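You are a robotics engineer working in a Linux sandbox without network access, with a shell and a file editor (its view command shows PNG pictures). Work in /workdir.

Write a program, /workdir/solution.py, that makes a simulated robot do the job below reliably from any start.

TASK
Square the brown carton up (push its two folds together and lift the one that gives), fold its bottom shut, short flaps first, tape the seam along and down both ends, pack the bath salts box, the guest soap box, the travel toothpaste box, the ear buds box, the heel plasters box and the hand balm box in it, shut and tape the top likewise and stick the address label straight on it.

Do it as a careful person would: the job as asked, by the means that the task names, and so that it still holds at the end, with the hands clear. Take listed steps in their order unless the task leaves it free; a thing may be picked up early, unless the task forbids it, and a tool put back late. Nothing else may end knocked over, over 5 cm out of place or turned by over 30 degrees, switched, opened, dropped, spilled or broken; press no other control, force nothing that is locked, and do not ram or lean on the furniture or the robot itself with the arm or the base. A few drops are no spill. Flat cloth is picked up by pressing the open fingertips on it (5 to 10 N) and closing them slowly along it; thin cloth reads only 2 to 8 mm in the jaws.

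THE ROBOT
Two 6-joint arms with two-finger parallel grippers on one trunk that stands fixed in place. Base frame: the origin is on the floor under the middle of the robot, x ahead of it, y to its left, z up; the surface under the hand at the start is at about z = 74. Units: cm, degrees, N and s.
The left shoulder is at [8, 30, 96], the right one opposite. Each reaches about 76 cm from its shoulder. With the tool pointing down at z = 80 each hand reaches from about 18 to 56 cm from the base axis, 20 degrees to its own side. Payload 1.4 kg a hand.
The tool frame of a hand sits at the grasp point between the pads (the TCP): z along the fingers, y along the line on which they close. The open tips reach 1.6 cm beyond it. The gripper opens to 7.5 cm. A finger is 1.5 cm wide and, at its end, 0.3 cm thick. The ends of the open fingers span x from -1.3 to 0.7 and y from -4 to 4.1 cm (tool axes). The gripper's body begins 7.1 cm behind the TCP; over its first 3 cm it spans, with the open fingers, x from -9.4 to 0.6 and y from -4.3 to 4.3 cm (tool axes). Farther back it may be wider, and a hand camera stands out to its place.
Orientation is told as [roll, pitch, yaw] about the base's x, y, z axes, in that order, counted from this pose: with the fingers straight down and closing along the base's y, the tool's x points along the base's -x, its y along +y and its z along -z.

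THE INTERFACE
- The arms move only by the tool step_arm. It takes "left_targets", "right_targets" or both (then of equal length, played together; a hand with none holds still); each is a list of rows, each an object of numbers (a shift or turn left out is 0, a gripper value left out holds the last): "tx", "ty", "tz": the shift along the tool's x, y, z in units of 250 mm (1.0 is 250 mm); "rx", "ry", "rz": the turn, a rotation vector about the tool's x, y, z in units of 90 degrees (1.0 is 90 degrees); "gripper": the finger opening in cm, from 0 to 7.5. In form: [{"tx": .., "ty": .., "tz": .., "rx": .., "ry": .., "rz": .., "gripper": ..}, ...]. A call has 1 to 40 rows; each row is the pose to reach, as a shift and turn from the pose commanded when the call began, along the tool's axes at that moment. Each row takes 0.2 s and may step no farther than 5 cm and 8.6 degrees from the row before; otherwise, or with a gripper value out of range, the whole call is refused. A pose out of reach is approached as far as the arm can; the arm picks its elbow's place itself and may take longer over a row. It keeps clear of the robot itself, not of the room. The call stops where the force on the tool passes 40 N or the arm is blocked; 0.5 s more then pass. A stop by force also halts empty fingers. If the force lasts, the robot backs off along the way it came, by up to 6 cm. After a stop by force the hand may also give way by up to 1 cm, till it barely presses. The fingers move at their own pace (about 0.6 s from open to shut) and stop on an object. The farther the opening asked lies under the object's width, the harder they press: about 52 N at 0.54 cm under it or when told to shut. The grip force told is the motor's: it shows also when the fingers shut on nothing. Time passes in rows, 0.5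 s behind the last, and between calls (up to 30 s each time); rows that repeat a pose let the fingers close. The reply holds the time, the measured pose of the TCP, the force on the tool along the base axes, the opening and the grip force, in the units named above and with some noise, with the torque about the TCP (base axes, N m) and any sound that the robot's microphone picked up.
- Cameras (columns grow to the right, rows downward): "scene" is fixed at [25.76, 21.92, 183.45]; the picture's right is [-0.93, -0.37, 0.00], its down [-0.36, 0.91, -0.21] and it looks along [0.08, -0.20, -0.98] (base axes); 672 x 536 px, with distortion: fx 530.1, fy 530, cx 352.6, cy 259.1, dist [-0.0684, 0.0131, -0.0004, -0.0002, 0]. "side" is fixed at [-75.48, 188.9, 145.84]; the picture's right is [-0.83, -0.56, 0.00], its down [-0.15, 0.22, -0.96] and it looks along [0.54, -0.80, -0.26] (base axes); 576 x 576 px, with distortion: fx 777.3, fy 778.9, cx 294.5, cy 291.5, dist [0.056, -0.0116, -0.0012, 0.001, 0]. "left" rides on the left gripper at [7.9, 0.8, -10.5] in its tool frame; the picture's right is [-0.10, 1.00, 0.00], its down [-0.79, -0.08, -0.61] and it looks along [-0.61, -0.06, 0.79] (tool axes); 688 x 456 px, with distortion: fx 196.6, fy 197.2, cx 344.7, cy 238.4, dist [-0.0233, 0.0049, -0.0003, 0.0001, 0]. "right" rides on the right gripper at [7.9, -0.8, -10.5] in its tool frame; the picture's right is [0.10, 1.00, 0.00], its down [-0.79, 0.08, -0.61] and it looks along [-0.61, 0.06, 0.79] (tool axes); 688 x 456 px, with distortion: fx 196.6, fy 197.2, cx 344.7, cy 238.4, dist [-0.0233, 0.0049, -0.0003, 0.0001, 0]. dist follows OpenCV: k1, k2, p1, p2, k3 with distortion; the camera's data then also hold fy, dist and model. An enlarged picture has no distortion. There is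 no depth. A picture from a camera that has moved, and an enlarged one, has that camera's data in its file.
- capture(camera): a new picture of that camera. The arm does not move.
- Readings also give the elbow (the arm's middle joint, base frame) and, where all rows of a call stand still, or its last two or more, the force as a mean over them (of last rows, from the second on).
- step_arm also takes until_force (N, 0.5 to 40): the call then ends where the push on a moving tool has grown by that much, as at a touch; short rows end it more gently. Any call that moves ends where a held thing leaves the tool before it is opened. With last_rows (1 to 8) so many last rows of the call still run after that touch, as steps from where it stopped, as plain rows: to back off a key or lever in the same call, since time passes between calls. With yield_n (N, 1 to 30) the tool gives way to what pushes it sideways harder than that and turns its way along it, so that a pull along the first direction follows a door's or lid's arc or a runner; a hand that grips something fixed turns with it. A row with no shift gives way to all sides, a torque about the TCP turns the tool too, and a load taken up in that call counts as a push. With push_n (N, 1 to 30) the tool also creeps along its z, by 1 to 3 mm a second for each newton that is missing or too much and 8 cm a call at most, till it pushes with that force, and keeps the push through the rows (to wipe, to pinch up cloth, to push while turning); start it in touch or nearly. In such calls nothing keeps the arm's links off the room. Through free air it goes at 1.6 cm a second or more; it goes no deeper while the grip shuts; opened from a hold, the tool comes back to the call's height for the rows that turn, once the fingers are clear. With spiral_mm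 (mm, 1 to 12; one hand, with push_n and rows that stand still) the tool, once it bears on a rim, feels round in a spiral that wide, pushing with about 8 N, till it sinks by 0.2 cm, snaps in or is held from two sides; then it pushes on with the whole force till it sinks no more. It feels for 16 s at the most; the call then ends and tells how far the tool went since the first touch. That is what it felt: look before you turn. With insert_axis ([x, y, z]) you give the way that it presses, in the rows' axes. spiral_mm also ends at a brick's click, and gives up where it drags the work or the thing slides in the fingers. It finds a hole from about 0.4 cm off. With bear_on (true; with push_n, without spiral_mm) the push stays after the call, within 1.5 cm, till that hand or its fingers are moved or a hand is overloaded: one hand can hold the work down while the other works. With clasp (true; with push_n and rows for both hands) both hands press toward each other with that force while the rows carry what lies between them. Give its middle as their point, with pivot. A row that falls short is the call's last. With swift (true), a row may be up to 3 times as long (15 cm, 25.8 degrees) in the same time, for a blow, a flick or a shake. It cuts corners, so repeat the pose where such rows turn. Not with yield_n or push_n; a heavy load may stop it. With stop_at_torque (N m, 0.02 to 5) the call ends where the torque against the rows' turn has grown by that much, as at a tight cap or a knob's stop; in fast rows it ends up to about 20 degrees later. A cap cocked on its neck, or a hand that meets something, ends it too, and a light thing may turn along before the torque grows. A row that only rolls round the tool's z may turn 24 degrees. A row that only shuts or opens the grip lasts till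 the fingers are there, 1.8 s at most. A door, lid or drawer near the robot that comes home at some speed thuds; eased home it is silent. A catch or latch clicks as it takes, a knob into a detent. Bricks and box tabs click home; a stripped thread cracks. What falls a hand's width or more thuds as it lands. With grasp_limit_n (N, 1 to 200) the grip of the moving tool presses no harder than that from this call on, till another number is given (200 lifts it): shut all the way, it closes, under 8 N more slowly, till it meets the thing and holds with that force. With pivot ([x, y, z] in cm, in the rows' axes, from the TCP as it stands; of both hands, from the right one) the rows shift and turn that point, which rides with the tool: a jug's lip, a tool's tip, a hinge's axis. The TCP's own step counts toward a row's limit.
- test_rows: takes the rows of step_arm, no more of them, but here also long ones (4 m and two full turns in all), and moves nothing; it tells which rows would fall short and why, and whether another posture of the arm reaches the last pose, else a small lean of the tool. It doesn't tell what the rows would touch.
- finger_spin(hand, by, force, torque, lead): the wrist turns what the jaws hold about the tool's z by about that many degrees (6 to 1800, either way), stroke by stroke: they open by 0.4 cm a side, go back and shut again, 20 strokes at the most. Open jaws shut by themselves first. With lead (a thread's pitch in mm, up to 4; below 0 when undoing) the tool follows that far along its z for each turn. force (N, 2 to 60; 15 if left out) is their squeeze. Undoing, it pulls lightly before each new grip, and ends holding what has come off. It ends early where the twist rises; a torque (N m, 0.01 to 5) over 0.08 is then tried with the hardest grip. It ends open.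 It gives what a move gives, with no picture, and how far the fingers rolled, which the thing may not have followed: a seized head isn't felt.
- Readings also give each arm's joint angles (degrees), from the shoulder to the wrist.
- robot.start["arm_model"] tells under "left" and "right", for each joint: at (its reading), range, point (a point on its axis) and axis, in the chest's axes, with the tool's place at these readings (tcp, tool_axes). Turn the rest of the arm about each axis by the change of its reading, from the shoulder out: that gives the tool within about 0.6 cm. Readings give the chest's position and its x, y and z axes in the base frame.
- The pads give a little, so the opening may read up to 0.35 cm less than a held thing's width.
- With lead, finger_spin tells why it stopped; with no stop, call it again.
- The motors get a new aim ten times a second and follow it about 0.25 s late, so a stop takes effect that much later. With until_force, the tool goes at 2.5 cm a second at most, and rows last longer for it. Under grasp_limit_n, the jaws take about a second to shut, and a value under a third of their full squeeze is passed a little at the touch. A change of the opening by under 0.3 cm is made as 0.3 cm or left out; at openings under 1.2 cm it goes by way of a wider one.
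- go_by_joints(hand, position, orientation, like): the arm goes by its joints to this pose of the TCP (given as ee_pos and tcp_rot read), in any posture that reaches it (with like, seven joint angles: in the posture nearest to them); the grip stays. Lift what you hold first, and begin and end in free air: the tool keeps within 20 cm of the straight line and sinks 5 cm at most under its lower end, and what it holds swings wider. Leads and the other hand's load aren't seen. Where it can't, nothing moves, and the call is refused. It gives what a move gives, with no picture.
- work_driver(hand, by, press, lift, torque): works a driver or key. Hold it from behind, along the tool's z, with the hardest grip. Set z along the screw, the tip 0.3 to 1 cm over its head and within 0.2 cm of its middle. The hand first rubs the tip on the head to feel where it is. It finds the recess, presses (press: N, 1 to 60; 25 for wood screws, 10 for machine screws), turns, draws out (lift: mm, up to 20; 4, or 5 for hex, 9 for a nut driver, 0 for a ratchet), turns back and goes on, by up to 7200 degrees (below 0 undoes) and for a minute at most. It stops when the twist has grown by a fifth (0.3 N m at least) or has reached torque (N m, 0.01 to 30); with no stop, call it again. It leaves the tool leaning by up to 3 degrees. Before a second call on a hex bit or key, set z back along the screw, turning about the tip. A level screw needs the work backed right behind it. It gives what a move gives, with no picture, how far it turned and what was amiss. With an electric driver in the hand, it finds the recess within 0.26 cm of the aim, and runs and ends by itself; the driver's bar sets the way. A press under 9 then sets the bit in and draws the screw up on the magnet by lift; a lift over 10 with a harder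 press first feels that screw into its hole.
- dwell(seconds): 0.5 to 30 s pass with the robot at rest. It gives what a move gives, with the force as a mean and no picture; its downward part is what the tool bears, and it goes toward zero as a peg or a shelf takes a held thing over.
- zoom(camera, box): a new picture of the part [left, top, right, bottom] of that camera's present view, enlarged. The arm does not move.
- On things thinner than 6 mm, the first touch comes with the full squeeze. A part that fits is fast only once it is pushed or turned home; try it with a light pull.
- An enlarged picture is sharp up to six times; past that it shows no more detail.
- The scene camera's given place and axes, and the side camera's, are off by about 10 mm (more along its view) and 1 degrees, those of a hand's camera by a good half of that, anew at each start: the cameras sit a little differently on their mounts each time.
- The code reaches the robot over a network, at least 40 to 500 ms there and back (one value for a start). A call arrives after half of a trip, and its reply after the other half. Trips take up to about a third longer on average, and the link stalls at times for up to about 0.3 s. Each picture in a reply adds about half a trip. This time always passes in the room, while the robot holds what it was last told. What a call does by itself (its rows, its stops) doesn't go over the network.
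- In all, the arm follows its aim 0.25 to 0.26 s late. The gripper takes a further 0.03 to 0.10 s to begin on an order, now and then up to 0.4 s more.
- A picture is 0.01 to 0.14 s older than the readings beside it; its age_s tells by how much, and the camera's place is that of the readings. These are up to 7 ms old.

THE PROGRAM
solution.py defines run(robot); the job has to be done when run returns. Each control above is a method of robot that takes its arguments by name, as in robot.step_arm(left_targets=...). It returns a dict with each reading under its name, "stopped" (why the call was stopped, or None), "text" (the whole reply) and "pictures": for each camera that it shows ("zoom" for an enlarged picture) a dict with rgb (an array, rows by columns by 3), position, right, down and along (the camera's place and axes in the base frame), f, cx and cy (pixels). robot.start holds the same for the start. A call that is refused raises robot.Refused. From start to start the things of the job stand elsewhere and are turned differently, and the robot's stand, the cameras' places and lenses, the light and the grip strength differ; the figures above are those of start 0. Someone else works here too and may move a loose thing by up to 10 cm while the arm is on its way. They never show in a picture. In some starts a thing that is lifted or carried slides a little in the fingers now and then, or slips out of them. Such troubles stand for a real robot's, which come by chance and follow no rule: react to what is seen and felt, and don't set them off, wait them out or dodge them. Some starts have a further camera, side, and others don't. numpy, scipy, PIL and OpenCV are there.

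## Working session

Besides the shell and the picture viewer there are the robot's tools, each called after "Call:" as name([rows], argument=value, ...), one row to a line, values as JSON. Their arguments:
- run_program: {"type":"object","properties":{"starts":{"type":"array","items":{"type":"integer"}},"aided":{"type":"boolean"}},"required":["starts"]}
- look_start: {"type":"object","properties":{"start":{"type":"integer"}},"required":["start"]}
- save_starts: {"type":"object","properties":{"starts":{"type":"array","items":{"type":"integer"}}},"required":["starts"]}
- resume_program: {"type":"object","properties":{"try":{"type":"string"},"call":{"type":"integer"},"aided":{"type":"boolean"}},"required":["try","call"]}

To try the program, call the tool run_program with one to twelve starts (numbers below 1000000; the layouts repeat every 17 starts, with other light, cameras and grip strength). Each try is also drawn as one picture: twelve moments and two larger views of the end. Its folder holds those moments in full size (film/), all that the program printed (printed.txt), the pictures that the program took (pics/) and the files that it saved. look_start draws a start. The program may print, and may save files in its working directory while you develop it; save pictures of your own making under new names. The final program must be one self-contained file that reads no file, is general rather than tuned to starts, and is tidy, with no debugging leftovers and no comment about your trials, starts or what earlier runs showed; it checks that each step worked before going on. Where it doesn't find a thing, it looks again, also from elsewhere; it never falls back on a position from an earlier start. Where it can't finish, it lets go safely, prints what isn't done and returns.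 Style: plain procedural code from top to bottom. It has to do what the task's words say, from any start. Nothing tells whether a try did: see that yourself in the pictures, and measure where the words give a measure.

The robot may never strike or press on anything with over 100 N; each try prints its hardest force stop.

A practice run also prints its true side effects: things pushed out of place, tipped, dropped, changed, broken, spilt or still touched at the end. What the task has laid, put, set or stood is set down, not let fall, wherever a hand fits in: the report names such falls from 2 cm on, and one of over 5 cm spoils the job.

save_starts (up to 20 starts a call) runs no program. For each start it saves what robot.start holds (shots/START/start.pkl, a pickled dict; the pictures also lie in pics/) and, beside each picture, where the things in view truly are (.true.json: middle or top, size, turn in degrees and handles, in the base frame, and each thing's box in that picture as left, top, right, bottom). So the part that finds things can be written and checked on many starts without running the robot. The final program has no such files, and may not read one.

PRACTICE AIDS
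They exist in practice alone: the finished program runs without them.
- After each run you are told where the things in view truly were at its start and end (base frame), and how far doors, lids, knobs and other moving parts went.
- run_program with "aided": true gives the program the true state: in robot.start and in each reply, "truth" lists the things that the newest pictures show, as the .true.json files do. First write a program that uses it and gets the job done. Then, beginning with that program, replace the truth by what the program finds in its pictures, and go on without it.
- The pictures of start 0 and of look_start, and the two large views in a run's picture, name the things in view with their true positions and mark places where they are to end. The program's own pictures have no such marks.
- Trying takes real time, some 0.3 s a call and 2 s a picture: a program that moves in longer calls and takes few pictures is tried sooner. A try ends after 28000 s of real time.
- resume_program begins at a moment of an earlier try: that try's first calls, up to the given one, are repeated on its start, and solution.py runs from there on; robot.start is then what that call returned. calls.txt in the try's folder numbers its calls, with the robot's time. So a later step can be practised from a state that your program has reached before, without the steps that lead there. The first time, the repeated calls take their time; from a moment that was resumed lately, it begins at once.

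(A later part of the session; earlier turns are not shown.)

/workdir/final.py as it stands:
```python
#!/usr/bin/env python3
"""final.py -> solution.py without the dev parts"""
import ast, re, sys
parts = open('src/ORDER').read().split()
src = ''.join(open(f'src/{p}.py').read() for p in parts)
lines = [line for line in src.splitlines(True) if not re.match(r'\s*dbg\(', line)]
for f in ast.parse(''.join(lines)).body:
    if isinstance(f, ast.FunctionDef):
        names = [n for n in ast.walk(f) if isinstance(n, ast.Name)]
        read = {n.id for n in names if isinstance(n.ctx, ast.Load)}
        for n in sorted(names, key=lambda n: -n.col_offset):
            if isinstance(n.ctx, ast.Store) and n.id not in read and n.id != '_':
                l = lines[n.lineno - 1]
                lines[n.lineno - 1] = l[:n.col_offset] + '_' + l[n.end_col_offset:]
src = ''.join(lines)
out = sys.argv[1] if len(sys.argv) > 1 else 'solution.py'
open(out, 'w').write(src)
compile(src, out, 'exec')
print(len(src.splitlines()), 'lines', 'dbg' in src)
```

```bash
cd /workdir && sed -n 76,190p src/turn.py
```

```text
        least, grip = best_grip("left", face, end, path)
        plans.append((min(least, carton_margin(poses), 2.0) - tilt / 40, grip, path))
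    return max(plans, key=lambda plan: plan[0])


def raise_carton(end, spots):
    spot = first_good(spots, lambda spot: plan_raise(end, *spot)[0], 1.3)
    least, grip, poses = plan_raise(end, *spot)
    dbg('raise', spot, least, desc('left', compose(poses[0], grip)), desc('left', compose(poses[-1], grip)))
    pinch = reach_in("left", compose(poses[0], grip), 4.0)
    move([shifted(pinch, angle_between(poses[0][1], S.pose["carton"][1]) / 14 * Z)], grip={"left": 0}, step=0.5, hold=4)
    carry("left", grip, poses[1:])
    leave_flap("left")


def plan_laying(place, heading):
    """The margin, the grip, the poses and the hand's way off with which the right hand lays the carton on its near
    wall: it pinches the far top flap by its end, past the short flap."""
    start, far = S.pose["carton"], faces_for_hands(LONG_FACES)["left"]
    poses = tumble(start, 90 if far == "back" else -90, place, heading)
    inward = -seam_direction()
    pinch = point_of(compose(start, flap_frame(far, "top", 0, S.shear)), 3.2 * Y) - 10.3 * inward, aim(heading_of(inward), 50, 180)
    grip = compose(invert(start), pinch)
    hands = [compose(pose, grip) for pose in poses]
    leaving = [shifted(hands[-1], up * Z - 6.5 * toward(heading)) for up in (0.6, 7)]
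    least = min(margin("right", pose, hand_balls(3.0), room(*CARTON_PARTS)[k == 0:]) for k, pose in enumerate(hands + leaving))
    return min(least, carton_margin(poses)), grip, poses, leaving


def press_down(spots, beside, force):
    """Hold the carton down with the left fingertips, clear of the right hand at some poses, and of where the motors aim."""
    rival = np.vstack([body_balls("right", shifted(pose, up * Z), hand_balls(3.0)) + (0, 0, 0, 1)
                       for pose in beside for up in (0, force / 3.5)])
    press, least = first_good([best_touch("left", spot, Z, rival) for spot in spots], lambda plan: plan[1])
    dbg('press', least, desc('left', press))
    fingers(left=0)
    go("left", shifted(press, 3 * Z))
    move([press, with_tip(press, -force * Z)], step=0.8)
    return press


def ease_off(press):
    """Take the left fingertips off the carton, from where they have slid to."""
    dbg('ease', falls_short("left"))
    press = shifted(press, -falls_short("left") * (1, 1, 0))
    move([press, shifted(backed_off(press, 1.5), 3.5 * Z)], step=1.0)
    stand_by("left")


def lay_on_side(spots):
    def raising():
        return max(plan_raise("top", *spot)[0] for spot in UPRIGHT_SPOTS[::3])

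    def judge(spot):
        least, _, poses, _ = plan_laying(*spot)
        return min(least, supposing(poses[-1], raising)) if least > 0 else least

    spot = first_good(spots, judge, 1.3)
    least, grip, poses, leaving = plan_laying(*spot)
    pinch, inward = compose(poses[0], grip), -seam_direction()
    far = outward(faces_for_hands(LONG_FACES)["left"])
    dbg('lay', spot, least)
    fingers(right=3.0)
    go("right", shifted(pinch, -4.5 * inward + Z))
    press = press_down([roller_spot(-1, ROLLER_RADIUS - 0.5) + 5 * far], [shifted(pinch, by * inward) for by in (-4, 3)], 22)
    move(right=[shifted(pinch, -2.5 * inward), with_tip(pinch, 6 * inward)], step=0.6, hold=2)
    fingers(5, right=0)
    move(right=[pinch], step=0.8)
    ease_off(press)
    carry("right", grip, poses[1:])
    # The short flap's edge holds the inner finger like a barb.
    press = press_down([poses[-1][0] + (WIDE + 0.5) * Z + along * toward(spot[1]) for along in (0, 3, 6)], [aimed("right"), leaving[0]], 16)
    move(right=[shifted(aimed("right"), 0.6 * Z)], grip={"right": 1.6}, hold=3)
    move(right=leaving[:1], step=0.7, hold=2)
    dbg(fl('out'))
    ease_off(press)
    move(right=leaving[1:])


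def slide_carton(end, target):
    """Pinch a long flap and slide the standing carton to a pose."""
    for _ in range(3):
        if norm(target[0] - S.pose["carton"][0]) < 1.5 and angle_between(target[1], S.pose["carton"][1]) < 3.5:
            return
        poses = [between(S.pose["carton"], target, t)[:2] for t in np.linspace(0, 1, 5)]
        plans = [(*best_grip(hand, face, end, poses), hand) for hand in HANDS for face in LONG_FACES]
        least, grip, hand = max(plans, key=lambda plan: plan[0])
        dbg('slide', hand, least, desc(hand, compose(poses[0], grip)), desc(hand, compose(poses[-1], grip)))
        reach_in(hand, compose(poses[0], grip), 4.0)
        fingers(5, **{hand: 0})
        carry(hand, grip, poses[1:] + [target])
        leave_flap(hand)
        stand_by(hand)
        track()


def spot_pose(spot, end):
    """The standing carton's pose at a place and heading, turned whichever way round is nearer."""
    heading = heading_of(S.pose["carton"][1][:, 0])
    return standing(*spot[0][:2], heading + wrap(spot[1] - heading, 180), end)


def spots(*ranges):
    return [(vec(x, y, TABLE), heading) for x, y, heading in itertools.product(*ranges)]


UPSIDE_DOWN_SPOTS = spots((44,), (-5,), (-65, -55))
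LYING_SPOTS = spots((50,), (-7, -11), (-44, -54)) + spots((47, 45), (-15, -19), (-54, -64))
UPRIGHT_SPOTS = spots((47,), (-7,), (-24, -44)) + spots((45,), (-15,), (-24, -44))
PACKING_SPOT = vec(43, -15, TABLE), -65
SEAM_SPOTS = spots((50, 48, 46), (-7, -10, -13), (-26, -30, -35))
```

```bash
cd /workdir && python3 final.py && python3 tools/unused.py solution.py; cp solution.py tmp/final_138.py; grep -n "truth\|open(\|pickle\|dbg" solution.py; awk 'length>140' solution.py | wc -l; sed -n 1,30p solution.py
```

```text
2986 lines False
unused []
twice []
imports unused []
long lines 0 140
1909:def pry_open(roll, tilt, strength):
1945:            pry_open(*style)
0
import functools
import itertools
import math
import re
from types import SimpleNamespace

import cv2
import numpy as np
from scipy import ndimage
from scipy.spatial.transform import Rotation

# ---------------------------------------------------------------- geometry and the arms' kinematics
# A pose is a pair of place and axes. Most functions take one value or a whole array of them.

HANDS = ("left", "right")
SIDE = {"left": 1.0, "right": -1.0}
TABLE = 74.0
X, Y, Z = np.eye(3)
TOOL_DOWN = np.diag([-1.0, 1.0, -1.0])
WRIST_TO_TCP = np.array([4.4, 0.0, 16.635])
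JOINT_LOW = np.array([-140.0, -88.0, 22.0, -88.0, -88.0, -118.0])
JOINT_HIGH = np.array([140.0, 118.0, 175.0, 88.0, 88.0, 118.0])
JOINT_STIFFNESS = np.array([80.0, 80.0, 80.0, 11.0, 11.0, 11.0])
JOINT_LAG = np.array([0.24, 0.55, 0.55, 0.5, 0.45, 0.4])


def vec(*parts):
    return np.stack(np.broadcast_arrays(*parts), -1).astype(float)
```

Call:
run_program(starts=[221,222,223,224,225,226,227,228,229,230,231,232])

```text
start 221: the program ran to its end; ended at 2531 s after 1055 calls; force stops 0; side effects: none; picture: runs/138_start221/film.png
truly, at the start (base frame, cm): brown carton middle [39.8, 4.5, 74.2], turned -59.0 degrees; bath salts box middle [43.3, 26.3, 76.0], turned -60.0 degrees; brown carton inside top [36.0, 2.2, 81.8], turned -59.0 degrees; guest soap box middle [31.6, 27.5, 75.5], turned -6.0 degrees; travel toothpaste box middle [60.0, 16.1, 75.4], turned -26.0 degrees; ear buds box middle [63.2, 4.4, 75.9], turned 141.0 degrees; heel plasters box middle [38.9, 44.4, 75.2], turned 6.0 degrees; hand balm box middle [27.3, -25.2, 76.0], turned 65.0 degrees; address label middle [63.1, 33.4, 81.5], turned -91.0 degrees; brown carton left bottom flap middle [30.7, 3.1, 74.8], turned to 0.0 degrees (shut 90.0, open 0.0); brown carton front bottom flap middle [32.2, -0.1, 74.2], turned to 0.0 degrees (shut 90.0, open 0.0); brown carton back bottom flap middle [40.0, -12.9, 75.1], turned to 0.0 degrees (shut 90.0, open 0.0); brown carton left wall middle [38.0, 7.5, 74.8], turned to 2.0 degrees (shut 90.0, open 0.0); brown carton left top flap middle [45.3, 11.9, 74.8], turned to 0.0 degrees (shut 90.0, open 0.0); brown carton back wall middle [47.6, -8.3, 75.1], turned to 178.0 degrees (shut 90.0, open 0.0); brown carton front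 top flap middle [47.4, 9.1, 74.2], turned to 0.0 degrees (shut 90.0, open 0.0)
truly, at the end (base frame, cm): brown carton middle [52.4, -1.4, 79.2], turned -28.0 degrees; bath salts box middle [49.6, -5.0, 76.6], turned 154.0 degrees; brown carton inside top [48.8, -8.1, 74.8], turned -28.0 degrees; guest soap box middle [53.4, -13.4, 76.2], turned -27.0 degrees; travel toothpaste box middle [43.2, -8.8, 76.1], turned 152.0 degrees; ear buds box middle [49.6, -6.1, 80.4], turned -117.0 degrees; heel plasters box middle [57.0, -8.4, 75.9], turned -26.0 degrees; address label middle [50.5, -4.9, 84.5], turned -118.0 degrees; red tape gun middle [48.6, -29.0, 76.9], turned -11.0 degrees; brown carton back wall middle [45.6, -15.2, 79.2], turned to 92.4 degrees (shut 90.0, open 0.0); brown carton back top flap middle [47.5, -11.8, 84.3], turned to 90.2 degrees (shut 90.0, open 0.0); brown carton right top flap middle [55.4, -11.9, 83.9], turned to 90.0 degrees (shut 90.0, open 0.0); brown carton left top flap middle [42.6, -4.6, 83.9], turned to 90.0 degrees (shut 90.0, open 0.0); brown carton back bottom flap middle [47.5, -11.8, 74.2], turned to 90.0 degrees (shut 90.0, open 0.0); label feeder middle [65.7, 33.4, 77.7], turned -91.0 degrees; brown carton front top flap middle [50.6, -4.7, 84.3], turned to 90.3 degrees (shut 90.0, open 0.0)
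truly, parts that move: brown carton left bottom flap turns from 90 (shut) to 0 (open) degrees: 0 at the start, -0.4 to 145.5 on the way, 89.7 at the end; brown carton front bottom flap turns from 90 (shut) to 0 (open) degrees: 0 at the start, -1.5 to 90.3 on the way, 90 at the end; brown carton back bottom flap turns from 90 (shut) to 0 (open) degrees: 0 at the start, -10.8 to 90.4 on the way, 90 at the end; brown carton left wall turns from 90 (shut) to 0 (open) degrees: 2 at the start, 2 to 135 on the way, 87.6 at the end; brown carton left top flap turns from 90 (shut) to 0 (open) degrees: 0 at the start, 0 to 146.2 on the way, 90 at the end; brown carton back wall turns from 90 (shut) to 0 (open) degrees: 178 at the start, 45 to 178 on the way, 92.4 at the end; brown carton front top flap turns from 90 (shut) to 0 (open) degrees: 0 at the start, -1.5 to 90.3 on the way, 90.3 at the end; brown carton back top flap turns from 90 (shut) to 0 (open) degrees: 0 at the start, -3.2 to 90.3 on the way, 90.2 at the end
The parcel is packed, taped and labelled.

start 222: the program ran to its end; ended at 2466 s after 952 calls; force stops 0; side effects: none; picture: runs/138_start222/film.png
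truly, at the start (base frame, cm): brown carton middle [48.7, 7.1, 74.2], turned -86.0 degrees; bath salts box middle [40.3, 48.9, 76.0], turned -84.0 degrees; brown carton inside top [44.2, 6.7, 81.8], turned -86.0 degrees; guest soap box middle [49.9, 40.6, 75.5], turned 144.0 degrees; travel toothpaste box middle [69.3, 14.7, 75.4], turned -65.0 degrees; ear buds box middle [69.6, -2.4, 75.9], turned -159.0 degrees; heel plasters box middle [45.1, 27.2, 75.2], turned 50.0 degrees; hand balm box middle [56.5, -26.3, 76.0], turned 57.0 degrees; address label middle [61.7, 40.8, 81.5], turned -101.0 degrees; brown carton back bottom flap middle [40.9, -8.5, 75.1], turned to 0.0 degrees (shut 90.0, open 0.0); brown carton right bottom flap middle [41.5, -12.0, 74.4], turned to -0.0 degrees (shut 90.0, open 0.0); brown carton left bottom flap middle [40.0, 10.0, 74.8], turned to 0.0 degrees (shut 90.0, open 0.0); brown carton front bottom flap middle [39.8, 6.4, 74.2], turned to 0.0 degrees (shut 90.0, open 0.0); brown carton back wall middle [49.7, -7.9, 75.1], turned to 178.0 degrees (shut 90.0, open 0.0); brown carton left wall middle [48.4, 10.6, 74.8], turned to 2.0 degrees (shut 90.0, open 0.0); brown carton left top flap middle [56.9, 11.2, 74.8], turned to 0.0 degrees (shut 90.0, open 0.0)
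truly, at the end (base frame, cm): brown carton middle [52.3, -1.2, 79.2], turned -28.0 degrees; bath salts box middle [49.0, -4.9, 76.6], turned -31.0 degrees; brown carton inside top [48.8, -8.0, 74.8], turned -28.0 degrees; guest soap box middle [53.7, -13.5, 76.2], turned 147.0 degrees; travel toothpaste box middle [43.2, -9.0, 76.1], turned 153.0 degrees; ear buds box middle [49.9, -5.9, 80.4], turned -117.0 degrees; heel plasters box middle [56.8, -8.1, 75.9], turned -28.0 degrees; hand balm box middle [46.5, -11.9, 79.6], turned 154.0 degrees; address label middle [50.5, -5.0, 84.6], turned -118.0 degrees; red tape gun middle [51.7, -39.7, 76.9], turned -7.0 degrees; brown carton back wall middle [45.7, -15.0, 79.2], turned to 91.9 degrees (shut 90.0, open 0.0); brown carton back top flap middle [47.4, -11.6, 84.3], turned to 90.2 degrees (shut 90.0, open 0.0); brown carton right top flap middle [55.5, -11.6, 83.9], turned to 90.0 degrees (shut 90.0, open 0.0); brown carton left top flap middle [42.5, -4.6, 83.9], turned to 90.0 degrees (shut 90.0, open 0.0); label feeder middle [64.2, 40.3, 77.7], turned -101.0 degrees; brown carton back bottom flap middle [47.4, -11.6, 74.2], turned to 90.0 degrees (shut 90.0, open 0.0)
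truly, parts that move: brown carton back bottom flap turns from 90 (shut) to 0 (open) degrees: 0 at the start, -12 to 90.3 on the way, 90 at the end; brown carton right bottom flap turns from 90 (shut) to 0 (open) degrees: -0 at the start, -0 to 150 on the way, 89.7 at the end; brown carton left bottom flap turns from 90 (shut) to 0 (open) degrees: 0 at the start, -0.2 to 145.3 on the way, 89.7 at the end; brown carton front bottom flap turns from 90 (shut) to 0 (open) degrees: 0 at the start, -1.4 to 90.3 on the way, 90 at the end; brown carton back wall turns from 90 (shut) to 0 (open) degrees: 178 at the start, 47.6 to 178 on the way, 91.9 at the end; brown carton left wall turns from 90 (shut) to 0 (open) degrees: 2 at the start, 2 to 132.4 on the way, 88.1 at the end; brown carton left top flap turns from 90 (shut) to 0 (open) degrees: 0 at the start, 0 to 131.2 on the way, 90 at the end; brown carton back top flap turns from 90 (shut) to 0 (open) degrees: 0 at the start, -3.4 to 90.3 on the way, 90.2 at the end
The parcel is packed, taped and labelled.

start 223: the program ran to its end; ended at 2409 s after 1047 calls; force stops 0; side effects: none; picture: runs/138_start223/film.png
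truly, at the start (base frame, cm): brown carton middle [49.2, -9.2, 74.2], turned -91.0 degrees; bath salts box middle [39.9, 29.5, 76.0], turned -13.0 degrees; brown carton inside top [44.8, -9.1, 81.8], turned -91.0 degrees; guest soap box middle [36.9, 13.5, 75.5], turned 115.0 degrees; travel toothpaste box middle [67.2, 0.0, 75.4], turned -96.0 degrees; ear buds box middle [66.8, -37.4, 75.9], turned 73.0 degrees; heel plasters box middle [55.6, 15.0, 75.2], turned -94.0 degrees; hand balm box middle [42.9, -38.8, 76.0], turned 71.0 degrees; address label middle [64.7, 18.4, 81.5], turned -80.0 degrees; brown carton front bottom flap middle [40.3, -9.1, 74.2], turned to 0.0 degrees (shut 90.0, open 0.0); brown carton left bottom flap middle [40.8, -5.6, 74.8], turned to 0.0 degrees (shut 90.0, open 0.0); brown carton back bottom flap middle [40.1, -24.0, 75.1], turned to 0.0 degrees (shut 90.0, open 0.0); brown carton right bottom flap middle [40.5, -27.6, 74.4], turned to -0.0 degrees (shut 90.0, open 0.0); brown carton left wall middle [49.3, -5.7, 74.8], turned to 2.0 degrees (shut 90.0, open 0.0); brown carton back wall middle [49.0, -24.2, 75.1], turned to 178.0 degrees (shut 90.0, open 0.0); brown carton right wall middle [49.0, -27.7, 74.4], turned to 2.0 degrees (shut 90.0, open 0.0)
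truly, at the end (base frame, cm): brown carton middle [52.6, -1.2, 79.2], turned -27.0 degrees; bath salts box middle [49.7, -4.8, 76.6], turned 154.0 degrees; brown carton inside top [49.1, -8.0, 74.8], turned -27.0 degrees; guest soap box middle [53.7, -13.1, 76.2], turned 153.0 degrees; travel toothpaste box middle [43.5, -9.1, 76.1], turned -24.0 degrees; ear buds box middle [49.6, -6.5, 80.4], turned 59.0 degrees; heel plasters box middle [57.3, -8.0, 75.9], turned -26.0 degrees; hand balm box middle [46.7, -12.3, 79.6], turned 153.0 degrees; address label middle [51.0, -4.7, 84.5], turned -117.0 degrees; brown carton back wall middle [46.1, -15.1, 79.2], turned to 92.4 degrees (shut 90.0, open 0.0); brown carton back top flap middle [47.9, -11.7, 84.3], turned to 90.2 degrees (shut 90.0, open 0.0); brown carton right top flap middle [55.9, -11.6, 83.9], turned to 90.0 degrees (shut 90.0, open 0.0); red tape gun middle [49.5, -56.0, 76.9], turned -20.0 degrees; brown carton left top flap middle [42.8, -4.7, 83.9], turned to 90.0 degrees (shut 90.0, open 0.0); brown carton back bottom flap middle [47.9, -11.7, 74.2], turned to 90.0 degrees (shut 90.0, open 0.0); brown carton front top flap middle [50.8, -4.6, 84.3], turned to 90.3 degrees (shut 90.0, open 0.0)
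truly, parts that move: brown carton front bottom flap turns from 90 (shut) to 0 (open) degrees: 0 at the start, -1.1 to 90.4 on the way, 90 at the end; brown carton left bottom flap turns from 90 (shut) to 0 (open) degrees: 0 at the start, -0.5 to 154.8 on the way, 89.7 at the end; brown carton back bottom flap turns from 90 (shut) to 0 (open) degrees: 0 at the start, -11.2 to 90.4 on the way, 90 at the end; brown carton right bottom flap turns from 90 (shut) to 0 (open) degrees: -0 at the start, -0 to 146.9 on the way, 89.7 at the end; brown carton left wall turns from 90 (shut) to 0 (open) degrees: 2 at the start, 2 to 135 on the way, 87.6 at the end; brown carton back wall turns from 90 (shut) to 0 (open) degrees: 178 at the start, 45 to 178 on the way, 92.4 at the end; brown carton right wall turns from 90 (shut) to 0 (open) degrees: 2 at the start, 2 to 135 on the way, 87.6 at the end; brown carton left top flap turns from 90 (shut) to 0 (open) degrees: 0 at the start, 0 to 143.2 on the way, 90 at the end
Trouble: the hand balm box has moved
The parcel is packed, taped and labelled.

start 224: the program ran to its end; ended at 2251 s after 930 calls; force stops 0; side effects: none; picture: runs/138_start224/film.png
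truly, at the start (base frame, cm): brown carton middle [43.6, 1.1, 74.2], turned -86.0 degrees; bath salts box middle [46.0, 23.7, 76.0], turned 5.0 degrees; brown carton inside top [39.2, 0.8, 81.8], turned -86.0 degrees; guest soap box middle [47.3, 33.7, 75.5], turned 4.0 degrees; travel toothpaste box middle [63.1, 9.1, 75.4], turned -94.0 degrees; ear buds box middle [66.1, -11.2, 75.9], turned 135.0 degrees; heel plasters box middle [33.7, 30.7, 75.2], turned 24.0 degrees; hand balm box middle [33.7, -32.5, 76.0], turned 17.0 degrees; address label middle [58.7, 35.6, 81.5], turned -112.0 degrees; brown carton front bottom flap middle [34.8, 0.6, 74.2], turned to 0.0 degrees (shut 90.0, open 0.0); brown carton back bottom flap middle [35.7, -14.4, 75.1], turned to 0.0 degrees (shut 90.0, open 0.0); brown carton left bottom flap middle [34.9, 4.1, 74.8], turned to 0.0 degrees (shut 90.0, open 0.0); brown carton right bottom flap middle [36.4, -17.9, 74.4], turned to -0.0 degrees (shut 90.0, open 0.0); brown carton back wall middle [44.6, -13.8, 75.1], turned to 178.0 degrees (shut 90.0, open 0.0); brown carton left wall middle [43.4, 4.6, 74.8], turned to 2.0 degrees (shut 90.0, open 0.0); brown carton right wall middle [44.8, -17.4, 74.4], turned to 2.0 degrees (shut 90.0, open 0.0)
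truly, at the end (base frame, cm): brown carton middle [52.1, -1.4, 79.2], turned -26.0 degrees; bath salts box middle [49.1, -5.0, 76.6], turned 156.0 degrees; brown carton inside top [48.8, -8.3, 74.8], turned -26.0 degrees; guest soap box middle [53.5, -13.2, 76.2], turned -26.0 degrees; travel toothpaste box middle [43.3, -9.3, 76.1], turned 154.0 degrees; ear buds box middle [49.5, -6.4, 80.4], turned -118.0 degrees; heel plasters box middle [56.9, -8.1, 75.9], turned -28.0 degrees; hand balm box middle [46.3, -12.3, 79.6], turned 155.0 degrees; address label middle [50.2, -4.9, 84.5], turned -116.0 degrees; brown carton back wall middle [45.8, -15.4, 79.2], turned to 91.9 degrees (shut 90.0, open 0.0); brown carton back top flap middle [47.5, -11.9, 84.3], turned to 90.2 degrees (shut 90.0, open 0.0); red tape gun middle [56.2, -35.8, 76.9], turned 6.0 degrees; label feeder middle [61.1, 34.6, 77.7], turned -112.0 degrees; brown carton right top flap middle [55.6, -11.7, 83.9], turned to 90.0 degrees (shut 90.0, open 0.0); brown carton left top flap middle [42.4, -5.0, 83.9], turned to 90.0 degrees (shut 90.0, open 0.0); brown carton back bottom flap middle [47.5, -11.9, 74.2], turned to 90.0 degrees (shut 90.0, open 0.0)
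truly, parts that move: brown carton front bottom flap turns from 90 (shut) to 0 (open) degrees: 0 at the start, -1.4 to 90.4 on the way, 90 at the end; brown carton back bottom flap turns from 90 (shut) to 0 (open) degrees: 0 at the start, -12 to 90.4 on the way, 90 at the end; brown carton left bottom flap turns from 90 (shut) to 0 (open) degrees: 0 at the start, -0.7 to 152.4 on the way, 89.7 at the end; brown carton right bottom flap turns from 90 (shut) to 0 (open) degrees: -0 at the start, -0 to 150.7 on the way, 89.7 at the end; brown carton back wall turns from 90 (shut) to 0 (open) degrees: 178 at the start, 45 to 178 on the way, 91.9 at the end; brown carton left wall turns from 90 (shut) to 0 (open) degrees: 2 at the start, 2 to 135 on the way, 88.1 at the end; brown carton right wall turns from 90 (shut) to 0 (open) degrees: 2 at the start, 2 to 135 on the way, 88.1 at the end; brown carton left top flap turns from 90 (shut) to 0 (open) degrees: 0 at the start, 0 to 131.2 on the way, 90 at the end
The parcel is packed, taped and labelled.

start 225: the program ran to its end; ended at 2710 s after 994 calls; force stops 0; side effects: none; picture: runs/138_start225/film.png
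truly, at the start (base frame, cm): brown carton middle [41.7, 0.3, 74.2], turned -63.0 degrees; bath salts box middle [36.9, 39.8, 76.0], turned -112.0 degrees; brown carton inside top [37.7, -1.7, 81.8], turned -63.0 degrees; guest soap box middle [38.3, 29.3, 75.5], turned 3.0 degrees; travel toothpaste box middle [63.6, 15.8, 75.4], turned 111.0 degrees; ear buds box middle [60.9, -27.8, 75.9], turned -164.0 degrees; heel plasters box middle [52.5, 19.9, 75.2], turned 0.0 degrees; hand balm box middle [34.5, -29.7, 76.0], turned -136.0 degrees; address label middle [60.7, 33.7, 81.5], turned -106.0 degrees; brown carton front bottom flap middle [33.7, -3.7, 74.2], turned to 0.0 degrees (shut 90.0, open 0.0); brown carton back bottom flap middle [40.5, -17.1, 75.1], turned to 0.0 degrees (shut 90.0, open 0.0); brown carton left bottom flap middle [32.5, -0.3, 74.8], turned to 0.0 degrees (shut 90.0, open 0.0); brown carton left wall middle [40.1, 3.5, 74.8], turned to 2.0 degrees (shut 90.0, open 0.0); brown carton back wall middle [48.4, -13.1, 75.1], turned to 178.0 degrees (shut 90.0, open 0.0); brown carton left top flap middle [47.7, 7.3, 74.8], turned to 0.0 degrees (shut 90.0, open 0.0); brown carton front top flap middle [49.6, 4.3, 74.2], turned to 0.0 degrees (shut 90.0, open 0.0)
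truly, at the end (base frame, cm): brown carton middle [52.1, -0.8, 79.2], turned -27.0 degrees; bath salts box middle [49.3, -4.3, 76.6], turned -26.0 degrees; brown carton inside top [48.6, -7.6, 74.8], turned -27.0 degrees; guest soap box middle [53.1, -12.6, 76.2], turned -27.0 degrees; travel toothpaste box middle [43.3, -8.0, 76.1], turned -25.0 degrees; ear buds box middle [49.3, -5.4, 80.5], turned -120.0 degrees; heel plasters box middle [56.9, -7.4, 75.9], turned -26.0 degrees; hand balm box middle [46.3, -11.3, 79.6], turned 152.0 degrees; address label middle [50.3, -4.2, 84.5], turned -117.0 degrees; red tape gun middle [50.0, -44.3, 76.9], turned -1.0 degrees; brown carton back wall middle [45.6, -14.7, 79.2], turned to 92.4 degrees (shut 90.0, open 0.0); brown carton back top flap middle [47.4, -11.3, 84.3], turned to 90.2 degrees (shut 90.0, open 0.0); brown carton right top flap middle [55.4, -11.2, 83.9], turned to 90.0 degrees (shut 90.0, open 0.0); label feeder middle [63.2, 33.0, 77.7], turned -106.0 degrees; brown carton left top flap middle [42.4, -4.3, 83.9], turned to 90.0 degrees (shut 90.0, open 0.0); brown carton back bottom flap middle [47.4, -11.3, 74.2], turned to 90.0 degrees (shut 90.0, open 0.0)
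truly, parts that move: brown carton front bottom flap turns from 90 (shut) to 0 (open) degrees: 0 at the start, -1.2 to 90.4 on the way, 90 at the end; brown carton back bottom flap turns from 90 (shut) to 0 (open) degrees: 0 at the start, -11.2 to 90.4 on the way, 90 at the end; brown carton left bottom flap turns from 90 (shut) to 0 (open) degrees: 0 at the start, 0 to 151.9 on the way, 89.7 at the end; brown carton left wall turns from 90 (shut) to 0 (open) degrees: 2 at the start, 2 to 135 on the way, 87.6 at the end; brown carton back wall turns from 90 (shut) to 0 (open) degrees: 178 at the start, 45 to 178 on the way, 92.4 at the end; brown carton left top flap turns from 90 (shut) to 0 (open) degrees: 0 at the start, 0 to 145.3 on the way, 90 at the end; brown carton front top flap turns from 90 (shut) to 0 (open) degrees: 0 at the start, -1.3 to 90.3 on the way, 90.3 at the end; brown carton back top flap turns from 90 (shut) to 0 (open) degrees: 0 at the start, -3.7 to 90.3 on the way, 90.2 at the end
The parcel is packed, taped and labelled.

start 226: the program ran to its end; ended at 2234 s after 960 calls; force stops 0; side effects: none; picture: runs/138_start226/film.png
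truly, at the start (base frame, cm): brown carton middle [50.3, 3.5, 74.2], turned -90.0 degrees; bath salts box middle [52.3, 31.6, 76.0], turned -140.0 degrees; brown carton inside top [45.8, 3.5, 81.8], turned -90.0 degrees; guest soap box middle [43.6, 20.6, 75.5], turned 149.0 degrees; travel toothpaste box middle [70.2, 3.2, 75.4], turned -93.0 degrees; ear buds box middle [60.4, -30.4, 75.9], turned 28.0 degrees; heel plasters box middle [54.5, 46.1, 75.2], turned -149.0 degrees; hand balm box middle [46.7, -31.2, 76.0], turned -75.0 degrees; address label middle [69.8, 25.5, 81.5], turned -74.0 degrees; brown carton back bottom flap middle [41.3, -11.5, 75.1], turned to 0.0 degrees (shut 90.0, open 0.0); brown carton right bottom flap middle [41.7, -15.0, 74.4], turned to -0.0 degrees (shut 90.0, open 0.0); brown carton left bottom flap middle [41.8, 7.0, 74.8], turned to 0.0 degrees (shut 90.0, open 0.0); brown carton back wall middle [50.2, -11.5, 75.1], turned to 178.0 degrees (shut 90.0, open 0.0); brown carton front bottom flap middle [41.4, 3.5, 74.2], turned to 0.0 degrees (shut 90.0, open 0.0); brown carton left wall middle [50.3, 7.0, 74.8], turned to 2.0 degrees (shut 90.0, open 0.0); brown carton right wall middle [50.2, -15.0, 74.4], turned to 2.0 degrees (shut 90.0, open 0.0)
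truly, at the end (base frame, cm): brown carton middle [52.6, -1.4, 79.2], turned -28.0 degrees; bath salts box middle [49.8, -5.0, 76.6], turned -26.0 degrees; brown carton inside top [49.1, -8.2, 74.8], turned -28.0 degrees; guest soap box middle [53.5, -13.3, 76.2], turned 153.0 degrees; travel toothpaste box middle [43.7, -9.1, 76.1], turned 153.0 degrees; ear buds box middle [49.7, -6.4, 80.4], turned 60.0 degrees; heel plasters box middle [57.3, -8.4, 75.9], turned 154.0 degrees; hand balm box middle [46.8, -12.1, 79.6], turned 153.0 degrees; address label middle [51.1, -4.9, 84.5], turned -117.0 degrees; red tape gun middle [50.6, -45.3, 76.9], turned 4.0 degrees; brown carton back wall middle [46.0, -15.3, 79.2], turned to 92.4 degrees (shut 90.0, open 0.0); brown carton back top flap middle [47.8, -11.9, 84.3], turned to 90.2 degrees (shut 90.0, open 0.0); brown carton right top flap middle [55.8, -11.9, 83.9], turned to 90.0 degrees (shut 90.0, open 0.0); brown carton left top flap middle [42.9, -4.8, 83.9], turned to 90.0 degrees (shut 90.0, open 0.0); brown carton back bottom flap middle [47.8, -11.9, 74.2], turned to 90.0 degrees (shut 90.0, open 0.0); brown carton front top flap middle [50.8, -4.8, 84.3], turned to 90.3 degrees (shut 90.0, open 0.0)
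truly, parts that move: brown carton back bottom flap turns from 90 (shut) to 0 (open) degrees: 0 at the start, -11.9 to 90.4 on the way, 90 at the end; brown carton right bottom flap turns from 90 (shut) to 0 (open) degrees: -0 at the start, -0 to 150.7 on the way, 89.7 at the end; brown carton left bottom flap turns from 90 (shut) to 0 (open) degrees: 0 at the start, 0 to 150 on the way, 89.7 at the end; brown carton back wall turns from 90 (shut) to 0 (open) degrees: 178 at the start, 45 to 178 on the way, 92.4 at the end; brown carton front bottom flap turns from 90 (shut) to 0 (open) degrees: 0 at the start, -0.8 to 90.3 on the way, 90 at the end; brown carton left wall turns from 90 (shut) to 0 (open) degrees: 2 at the start, 2 to 135 on the way, 87.6 at the end; brown carton right wall turns from 90 (shut) to 0 (open) degrees: 2 at the start, 2 to 135 on the way, 87.6 at the end; brown carton left top flap turns from 90 (shut) to 0 (open) degrees: 0 at the start, 0 to 143.3 on the way, 90 at the end
The parcel is packed, taped and labelled.

start 227: the program ran to its end; ended at 2625 s after 1143 calls; force stops 0; side effects: none; picture: runs/138_start227/film.png
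truly, at the start (base frame, cm): brown carton middle [50.0, -4.4, 74.2], turned -92.0 degrees; bath salts box middle [39.8, 28.4, 76.0], turned 125.0 degrees; brown carton inside top [45.6, -4.2, 81.8], turned -92.0 degrees; guest soap box middle [41.3, 15.3, 75.5], turned 130.0 degrees; travel toothpaste box middle [68.9, 14.8, 75.4], turned 177.0 degrees; ear buds box middle [71.3, -19.7, 75.9], turned 28.0 degrees; heel plasters box middle [56.3, 19.3, 75.2], turned -32.0 degrees; hand balm box middle [47.2, -37.6, 76.0], turned 87.0 degrees; address label middle [67.0, 29.2, 81.5], turned -86.0 degrees; brown carton back bottom flap middle [40.6, -19.0, 75.1], turned to 0.0 degrees (shut 90.0, open 0.0); brown carton front bottom flap middle [41.2, -4.1, 74.2], turned to 0.0 degrees (shut 90.0, open 0.0); brown carton left bottom flap middle [41.7, -0.6, 74.8], turned to 0.0 degrees (shut 90.0, open 0.0); brown carton right bottom flap middle [40.9, -22.6, 74.4], turned to -0.0 degrees (shut 90.0, open 0.0); brown carton back wall middle [49.5, -19.4, 75.1], turned to 178.0 degrees (shut 90.0, open 0.0); brown carton left wall middle [50.2, -0.9, 74.8], turned to 2.0 degrees (shut 90.0, open 0.0); brown carton right wall middle [49.4, -22.9, 74.4], turned to 2.0 degrees (shut 90.0, open 0.0)
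truly, at the end (base frame, cm): brown carton middle [52.4, -1.1, 79.2], turned -27.0 degrees; bath salts box middle [49.2, -4.8, 76.6], turned -24.0 degrees; brown carton inside top [48.9, -7.9, 74.8], turned -27.0 degrees; guest soap box middle [53.3, -13.1, 76.2], turned 153.0 degrees; travel toothpaste box middle [43.0, -8.9, 76.1], turned -27.0 degrees; ear buds box middle [49.9, -6.1, 80.4], turned 60.0 degrees; heel plasters box middle [57.1, -7.8, 75.9], turned -28.0 degrees; hand balm box middle [46.4, -12.1, 79.6], turned -25.0 degrees; address label middle [50.7, -4.4, 84.5], turned -117.0 degrees; brown carton back wall middle [45.8, -14.9, 79.2], turned to 91.8 degrees (shut 90.0, open 0.0); brown carton back top flap middle [47.5, -11.6, 84.3], turned to 90.2 degrees (shut 90.0, open 0.0); red tape gun middle [51.8, -49.8, 76.9], turned -4.0 degrees; brown carton right top flap middle [55.6, -11.5, 83.9], turned to 90.0 degrees (shut 90.0, open 0.0); brown carton left top flap middle [42.6, -4.5, 83.9], turned to 90.0 degrees (shut 90.0, open 0.0); brown carton back bottom flap middle [47.5, -11.6, 74.2], turned to 90.0 degrees (shut 90.0, open 0.0); brown carton front top flap middle [50.7, -4.5, 84.3], turned to 90.3 degrees (shut 90.0, open 0.0)
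truly, parts that move: brown carton back bottom flap turns from 90 (shut) to 0 (open) degrees: 0 at the start, -11.6 to 90.4 on the way, 90 at the end; brown carton front bottom flap turns from 90 (shut) to 0 (open) degrees: 0 at the start, -1 to 90.4 on the way, 90 at the end; brown carton left bottom flap turns from 90 (shut) to 0 (open) degrees: 0 at the start, -0.8 to 152.8 on the way, 89.7 at the end; brown carton right bottom flap turns from 90 (shut) to 0 (open) degrees: -0 at the start, -0.1 to 147.8 on the way, 89.7 at the end; brown carton back wall turns from 90 (shut) to 0 (open) degrees: 178 at the start, 45.7 to 178 on the way, 91.8 at the end; brown carton left wall turns from 90 (shut) to 0 (open) degrees: 2 at the start, 2 to 134.3 on the way, 88.2 at the end; brown carton right wall turns from 90 (shut) to 0 (open) degrees: 2 at the start, 2 to 134.3 on the way, 88.2 at the end; brown carton left top flap turns from 90 (shut) to 0 (open) degrees: 0 at the start, 0 to 131.1 on the way, 90 at the end
Trouble: the carton stays flat
The parcel is packed, taped and labelled.

start 228: the program ran to its end; ended at 2543 s after 995 calls; force stops 0; side effects: none; picture: runs/138_start228/film.png
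truly, at the start (base frame, cm): brown carton middle [38.1, 9.2, 74.2], turned -78.0 degrees; bath salts box middle [40.6, 51.7, 76.0], turned -42.0 degrees; brown carton inside top [33.7, 8.3, 81.8], turned -78.0 degrees; guest soap box middle [27.6, 51.5, 75.5], turned -87.0 degrees; travel toothpaste box middle [55.1, 23.8, 75.4], turned -69.0 degrees; ear buds box middle [63.3, -14.5, 75.9], turned 100.0 degrees; heel plasters box middle [32.1, 32.9, 75.2], turned 76.0 degrees; hand balm box middle [45.9, -24.6, 76.0], turned 106.0 degrees; address label middle [55.3, 41.4, 81.5], turned -101.0 degrees; brown carton back bottom flap middle [32.5, -7.3, 75.1], turned to 0.0 degrees (shut 90.0, open 0.0); brown carton front bottom flap middle [29.4, 7.4, 74.2], turned to 0.0 degrees (shut 90.0, open 0.0); brown carton back wall middle [41.2, -5.4, 75.1], turned to 178.0 degrees (shut 90.0, open 0.0); brown carton left bottom flap middle [29.0, 10.9, 74.8], turned to 0.0 degrees (shut 90.0, open 0.0); brown carton left wall middle [37.4, 12.7, 74.8], turned to 2.0 degrees (shut 90.0, open 0.0); brown carton back top flap middle [49.9, -3.6, 75.1], turned to 0.0 degrees (shut 90.0, open 0.0); brown carton front top flap middle [46.8, 11.1, 74.2], turned to 0.0 degrees (shut 90.0, open 0.0)
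truly, at the end (base frame, cm): brown carton middle [52.7, -1.6, 79.2], turned -28.0 degrees; bath salts box middle [49.5, -5.0, 76.6], turned 152.0 degrees; brown carton inside top [49.1, -8.4, 74.8], turned -28.0 degrees; guest soap box middle [54.3, -13.6, 76.2], turned 149.0 degrees; travel toothpaste box middle [43.7, -9.8, 76.2], turned 154.0 degrees; ear buds box middle [50.0, -6.5, 80.4], turned 62.0 degrees; heel plasters box middle [57.1, -8.4, 75.9], turned -30.0 degrees; hand balm box middle [46.9, -12.7, 79.3], turned -24.0 degrees; address label middle [50.9, -5.2, 84.5], turned -117.0 degrees; red tape gun middle [47.2, -38.6, 76.9], turned -6.0 degrees; brown carton back wall middle [45.9, -15.4, 79.2], turned to 91.8 degrees (shut 90.0, open 0.0); brown carton back top flap middle [47.7, -12.0, 84.3], turned to 90.2 degrees (shut 90.0, open 0.0); label feeder middle [57.8, 40.9, 77.7], turned -101.0 degrees; brown carton right top flap middle [55.8, -12.0, 83.9], turned to 90.0 degrees (shut 90.0, open 0.0); brown carton left top flap middle [42.8, -5.0, 83.9], turned to 90.0 degrees (shut 90.0, open 0.0); brown carton back bottom flap middle [47.7, -12.0, 74.2], turned to 90.0 degrees (shut 90.0, open 0.0)
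truly, parts that move: brown carton back bottom flap turns from 90 (shut) to 0 (open) degrees: 0 at the start, -12.5 to 90.3 on the way, 90 at the end; brown carton front bottom flap turns from 90 (shut) to 0 (open) degrees: 0 at the start, -0.7 to 90.3 on the way, 90 at the end; brown carton back wall turns from 90 (shut) to 0 (open) degrees: 178 at the start, 46.3 to 178 on the way, 91.8 at the end; brown carton left bottom flap turns from 90 (shut) to 0 (open) degrees: 0 at the start, -0.2 to 148.3 on the way, 89.7 at the end; brown carton left wall turns from 90 (shut) to 0 (open) degrees: 2 at the start, 2 to 133.7 on the way, 88.2 at the end; brown carton back top flap turns from 90 (shut) to 0 (open) degrees: 0 at the start, -3.9 to 90.3 on the way, 90.2 at the end; brown carton front top flap turns from 90 (shut) to 0 (open) degrees: 0 at the start, -1.7 to 90.3 on the way, 90.3 at the end; brown carton left top flap turns from 90 (shut) to 0 (open) degrees: 0 at the start, 0 to 131.1 on the way, 90 at the end
Trouble: a place is out of reach
Trouble: a place is out of reach
The parcel is packed, taped and labelled.

start 229: the program ran to its end; ended at 2372 s after 993 calls; force stops 0; side effects: none; picture: runs/138_start229/film.png
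truly, at the start (base frame, cm): brown carton middle [49.9, -10.3, 74.2], turned -87.0 degrees; bath salts box middle [37.7, 11.4, 76.0], turned 80.0 degrees; brown carton inside top [45.4, -10.5, 81.8], turned -87.0 degrees; guest soap box middle [50.4, 34.3, 75.5], turned -117.0 degrees; travel toothpaste box middle [64.3, 13.2, 75.4], turned 22.0 degrees; ear buds box middle [68.9, -38.0, 75.9], turned 48.0 degrees; heel plasters box middle [69.1, -12.6, 75.2], turned -173.0 degrees; hand balm box middle [50.2, -40.0, 76.0], turned 30.0 degrees; address label middle [62.8, 25.8, 81.5], turned -65.0 degrees; brown carton front bottom flap middle [41.0, -10.8, 74.2], turned to 0.0 degrees (shut 90.0, open 0.0); brown carton left bottom flap middle [41.2, -7.2, 74.8], turned to 0.0 degrees (shut 90.0, open 0.0); brown carton back bottom flap middle [41.8, -25.7, 75.1], turned to 0.0 degrees (shut 90.0, open 0.0); brown carton right bottom flap middle [42.4, -29.2, 74.4], turned to -0.0 degrees (shut 90.0, open 0.0); brown carton left wall middle [49.7, -6.8, 74.8], turned to 2.0 degrees (shut 90.0, open 0.0); brown carton back wall middle [50.7, -25.3, 75.1], turned to 178.0 degrees (shut 90.0, open 0.0); brown carton right wall middle [50.9, -28.8, 74.4], turned to 2.0 degrees (shut 90.0, open 0.0)
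truly, at the end (base frame, cm): brown carton middle [52.5, -1.3, 79.2], turned -28.0 degrees; bath salts box middle [49.6, -4.6, 76.6], turned -26.0 degrees; brown carton inside top [48.9, -8.0, 74.8], turned -28.0 degrees; guest soap box middle [53.5, -13.2, 76.2], turned 152.0 degrees; travel toothpaste box middle [43.2, -9.2, 76.1], turned 158.0 degrees; ear buds box middle [49.9, -6.0, 80.4], turned 60.0 degrees; heel plasters box middle [57.0, -8.3, 75.9], turned 152.0 degrees; hand balm box middle [46.6, -12.1, 79.6], turned 152.0 degrees; address label middle [50.8, -4.7, 84.5], turned -118.0 degrees; brown carton back wall middle [45.8, -15.1, 79.2], turned to 92.4 degrees (shut 90.0, open 0.0); brown carton back top flap middle [47.6, -11.7, 84.3], turned to 90.1 degrees (shut 90.0, open 0.0); brown carton right top flap middle [55.6, -11.8, 83.9], turned to 90.0 degrees (shut 90.0, open 0.0); brown carton left top flap middle [42.7, -4.6, 83.9], turned to 90.0 degrees (shut 90.0, open 0.0); red tape gun middle [56.9, -53.7, 76.9], turned 8.0 degrees; brown carton back bottom flap middle [47.6, -11.7, 74.2], turned to 90.0 degrees (shut 90.0, open 0.0); label feeder middle [65.1, 26.9, 77.7], turned -65.0 degrees
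truly, parts that move: brown carton front bottom flap turns from 90 (shut) to 0 (open) degrees: 0 at the start, -0.7 to 90.3 on the way, 90 at the end; brown carton left bottom flap turns from 90 (shut) to 0 (open) degrees: 0 at the start, 0 to 146.1 on the way, 89.7 at the end; brown carton back bottom flap turns from 90 (shut) to 0 (open) degrees: 0 at the start, -11.2 to 90.4 on the way, 90 at the end; brown carton right bottom flap turns from 90 (shut) to 0 (open) degrees: -0 at the start, -0.1 to 150.1 on the way, 89.7 at the end; brown carton left wall turns from 90 (shut) to 0 (open) degrees: 2 at the start, 2 to 134.4 on the way, 87.6 at the end; brown carton back wall turns from 90 (shut) to 0 (open) degrees: 178 at the start, 45.6 to 178 on the way, 92.4 at the end; brown carton right wall turns from 90 (shut) to 0 (open) degrees: 2 at the start, 2 to 134.4 on the way, 87.6 at the end; brown carton left top flap turns from 90 (shut) to 0 (open) degrees: 0 at the start, 0 to 143 on the way, 90 at the end
Trouble: the travel toothpaste box has moved
The parcel is packed, taped and labelled.

start 230: the program ran to its end; ended at 2756 s after 968 calls; force stops 0; side effects: none; picture: runs/138_start230/film.png
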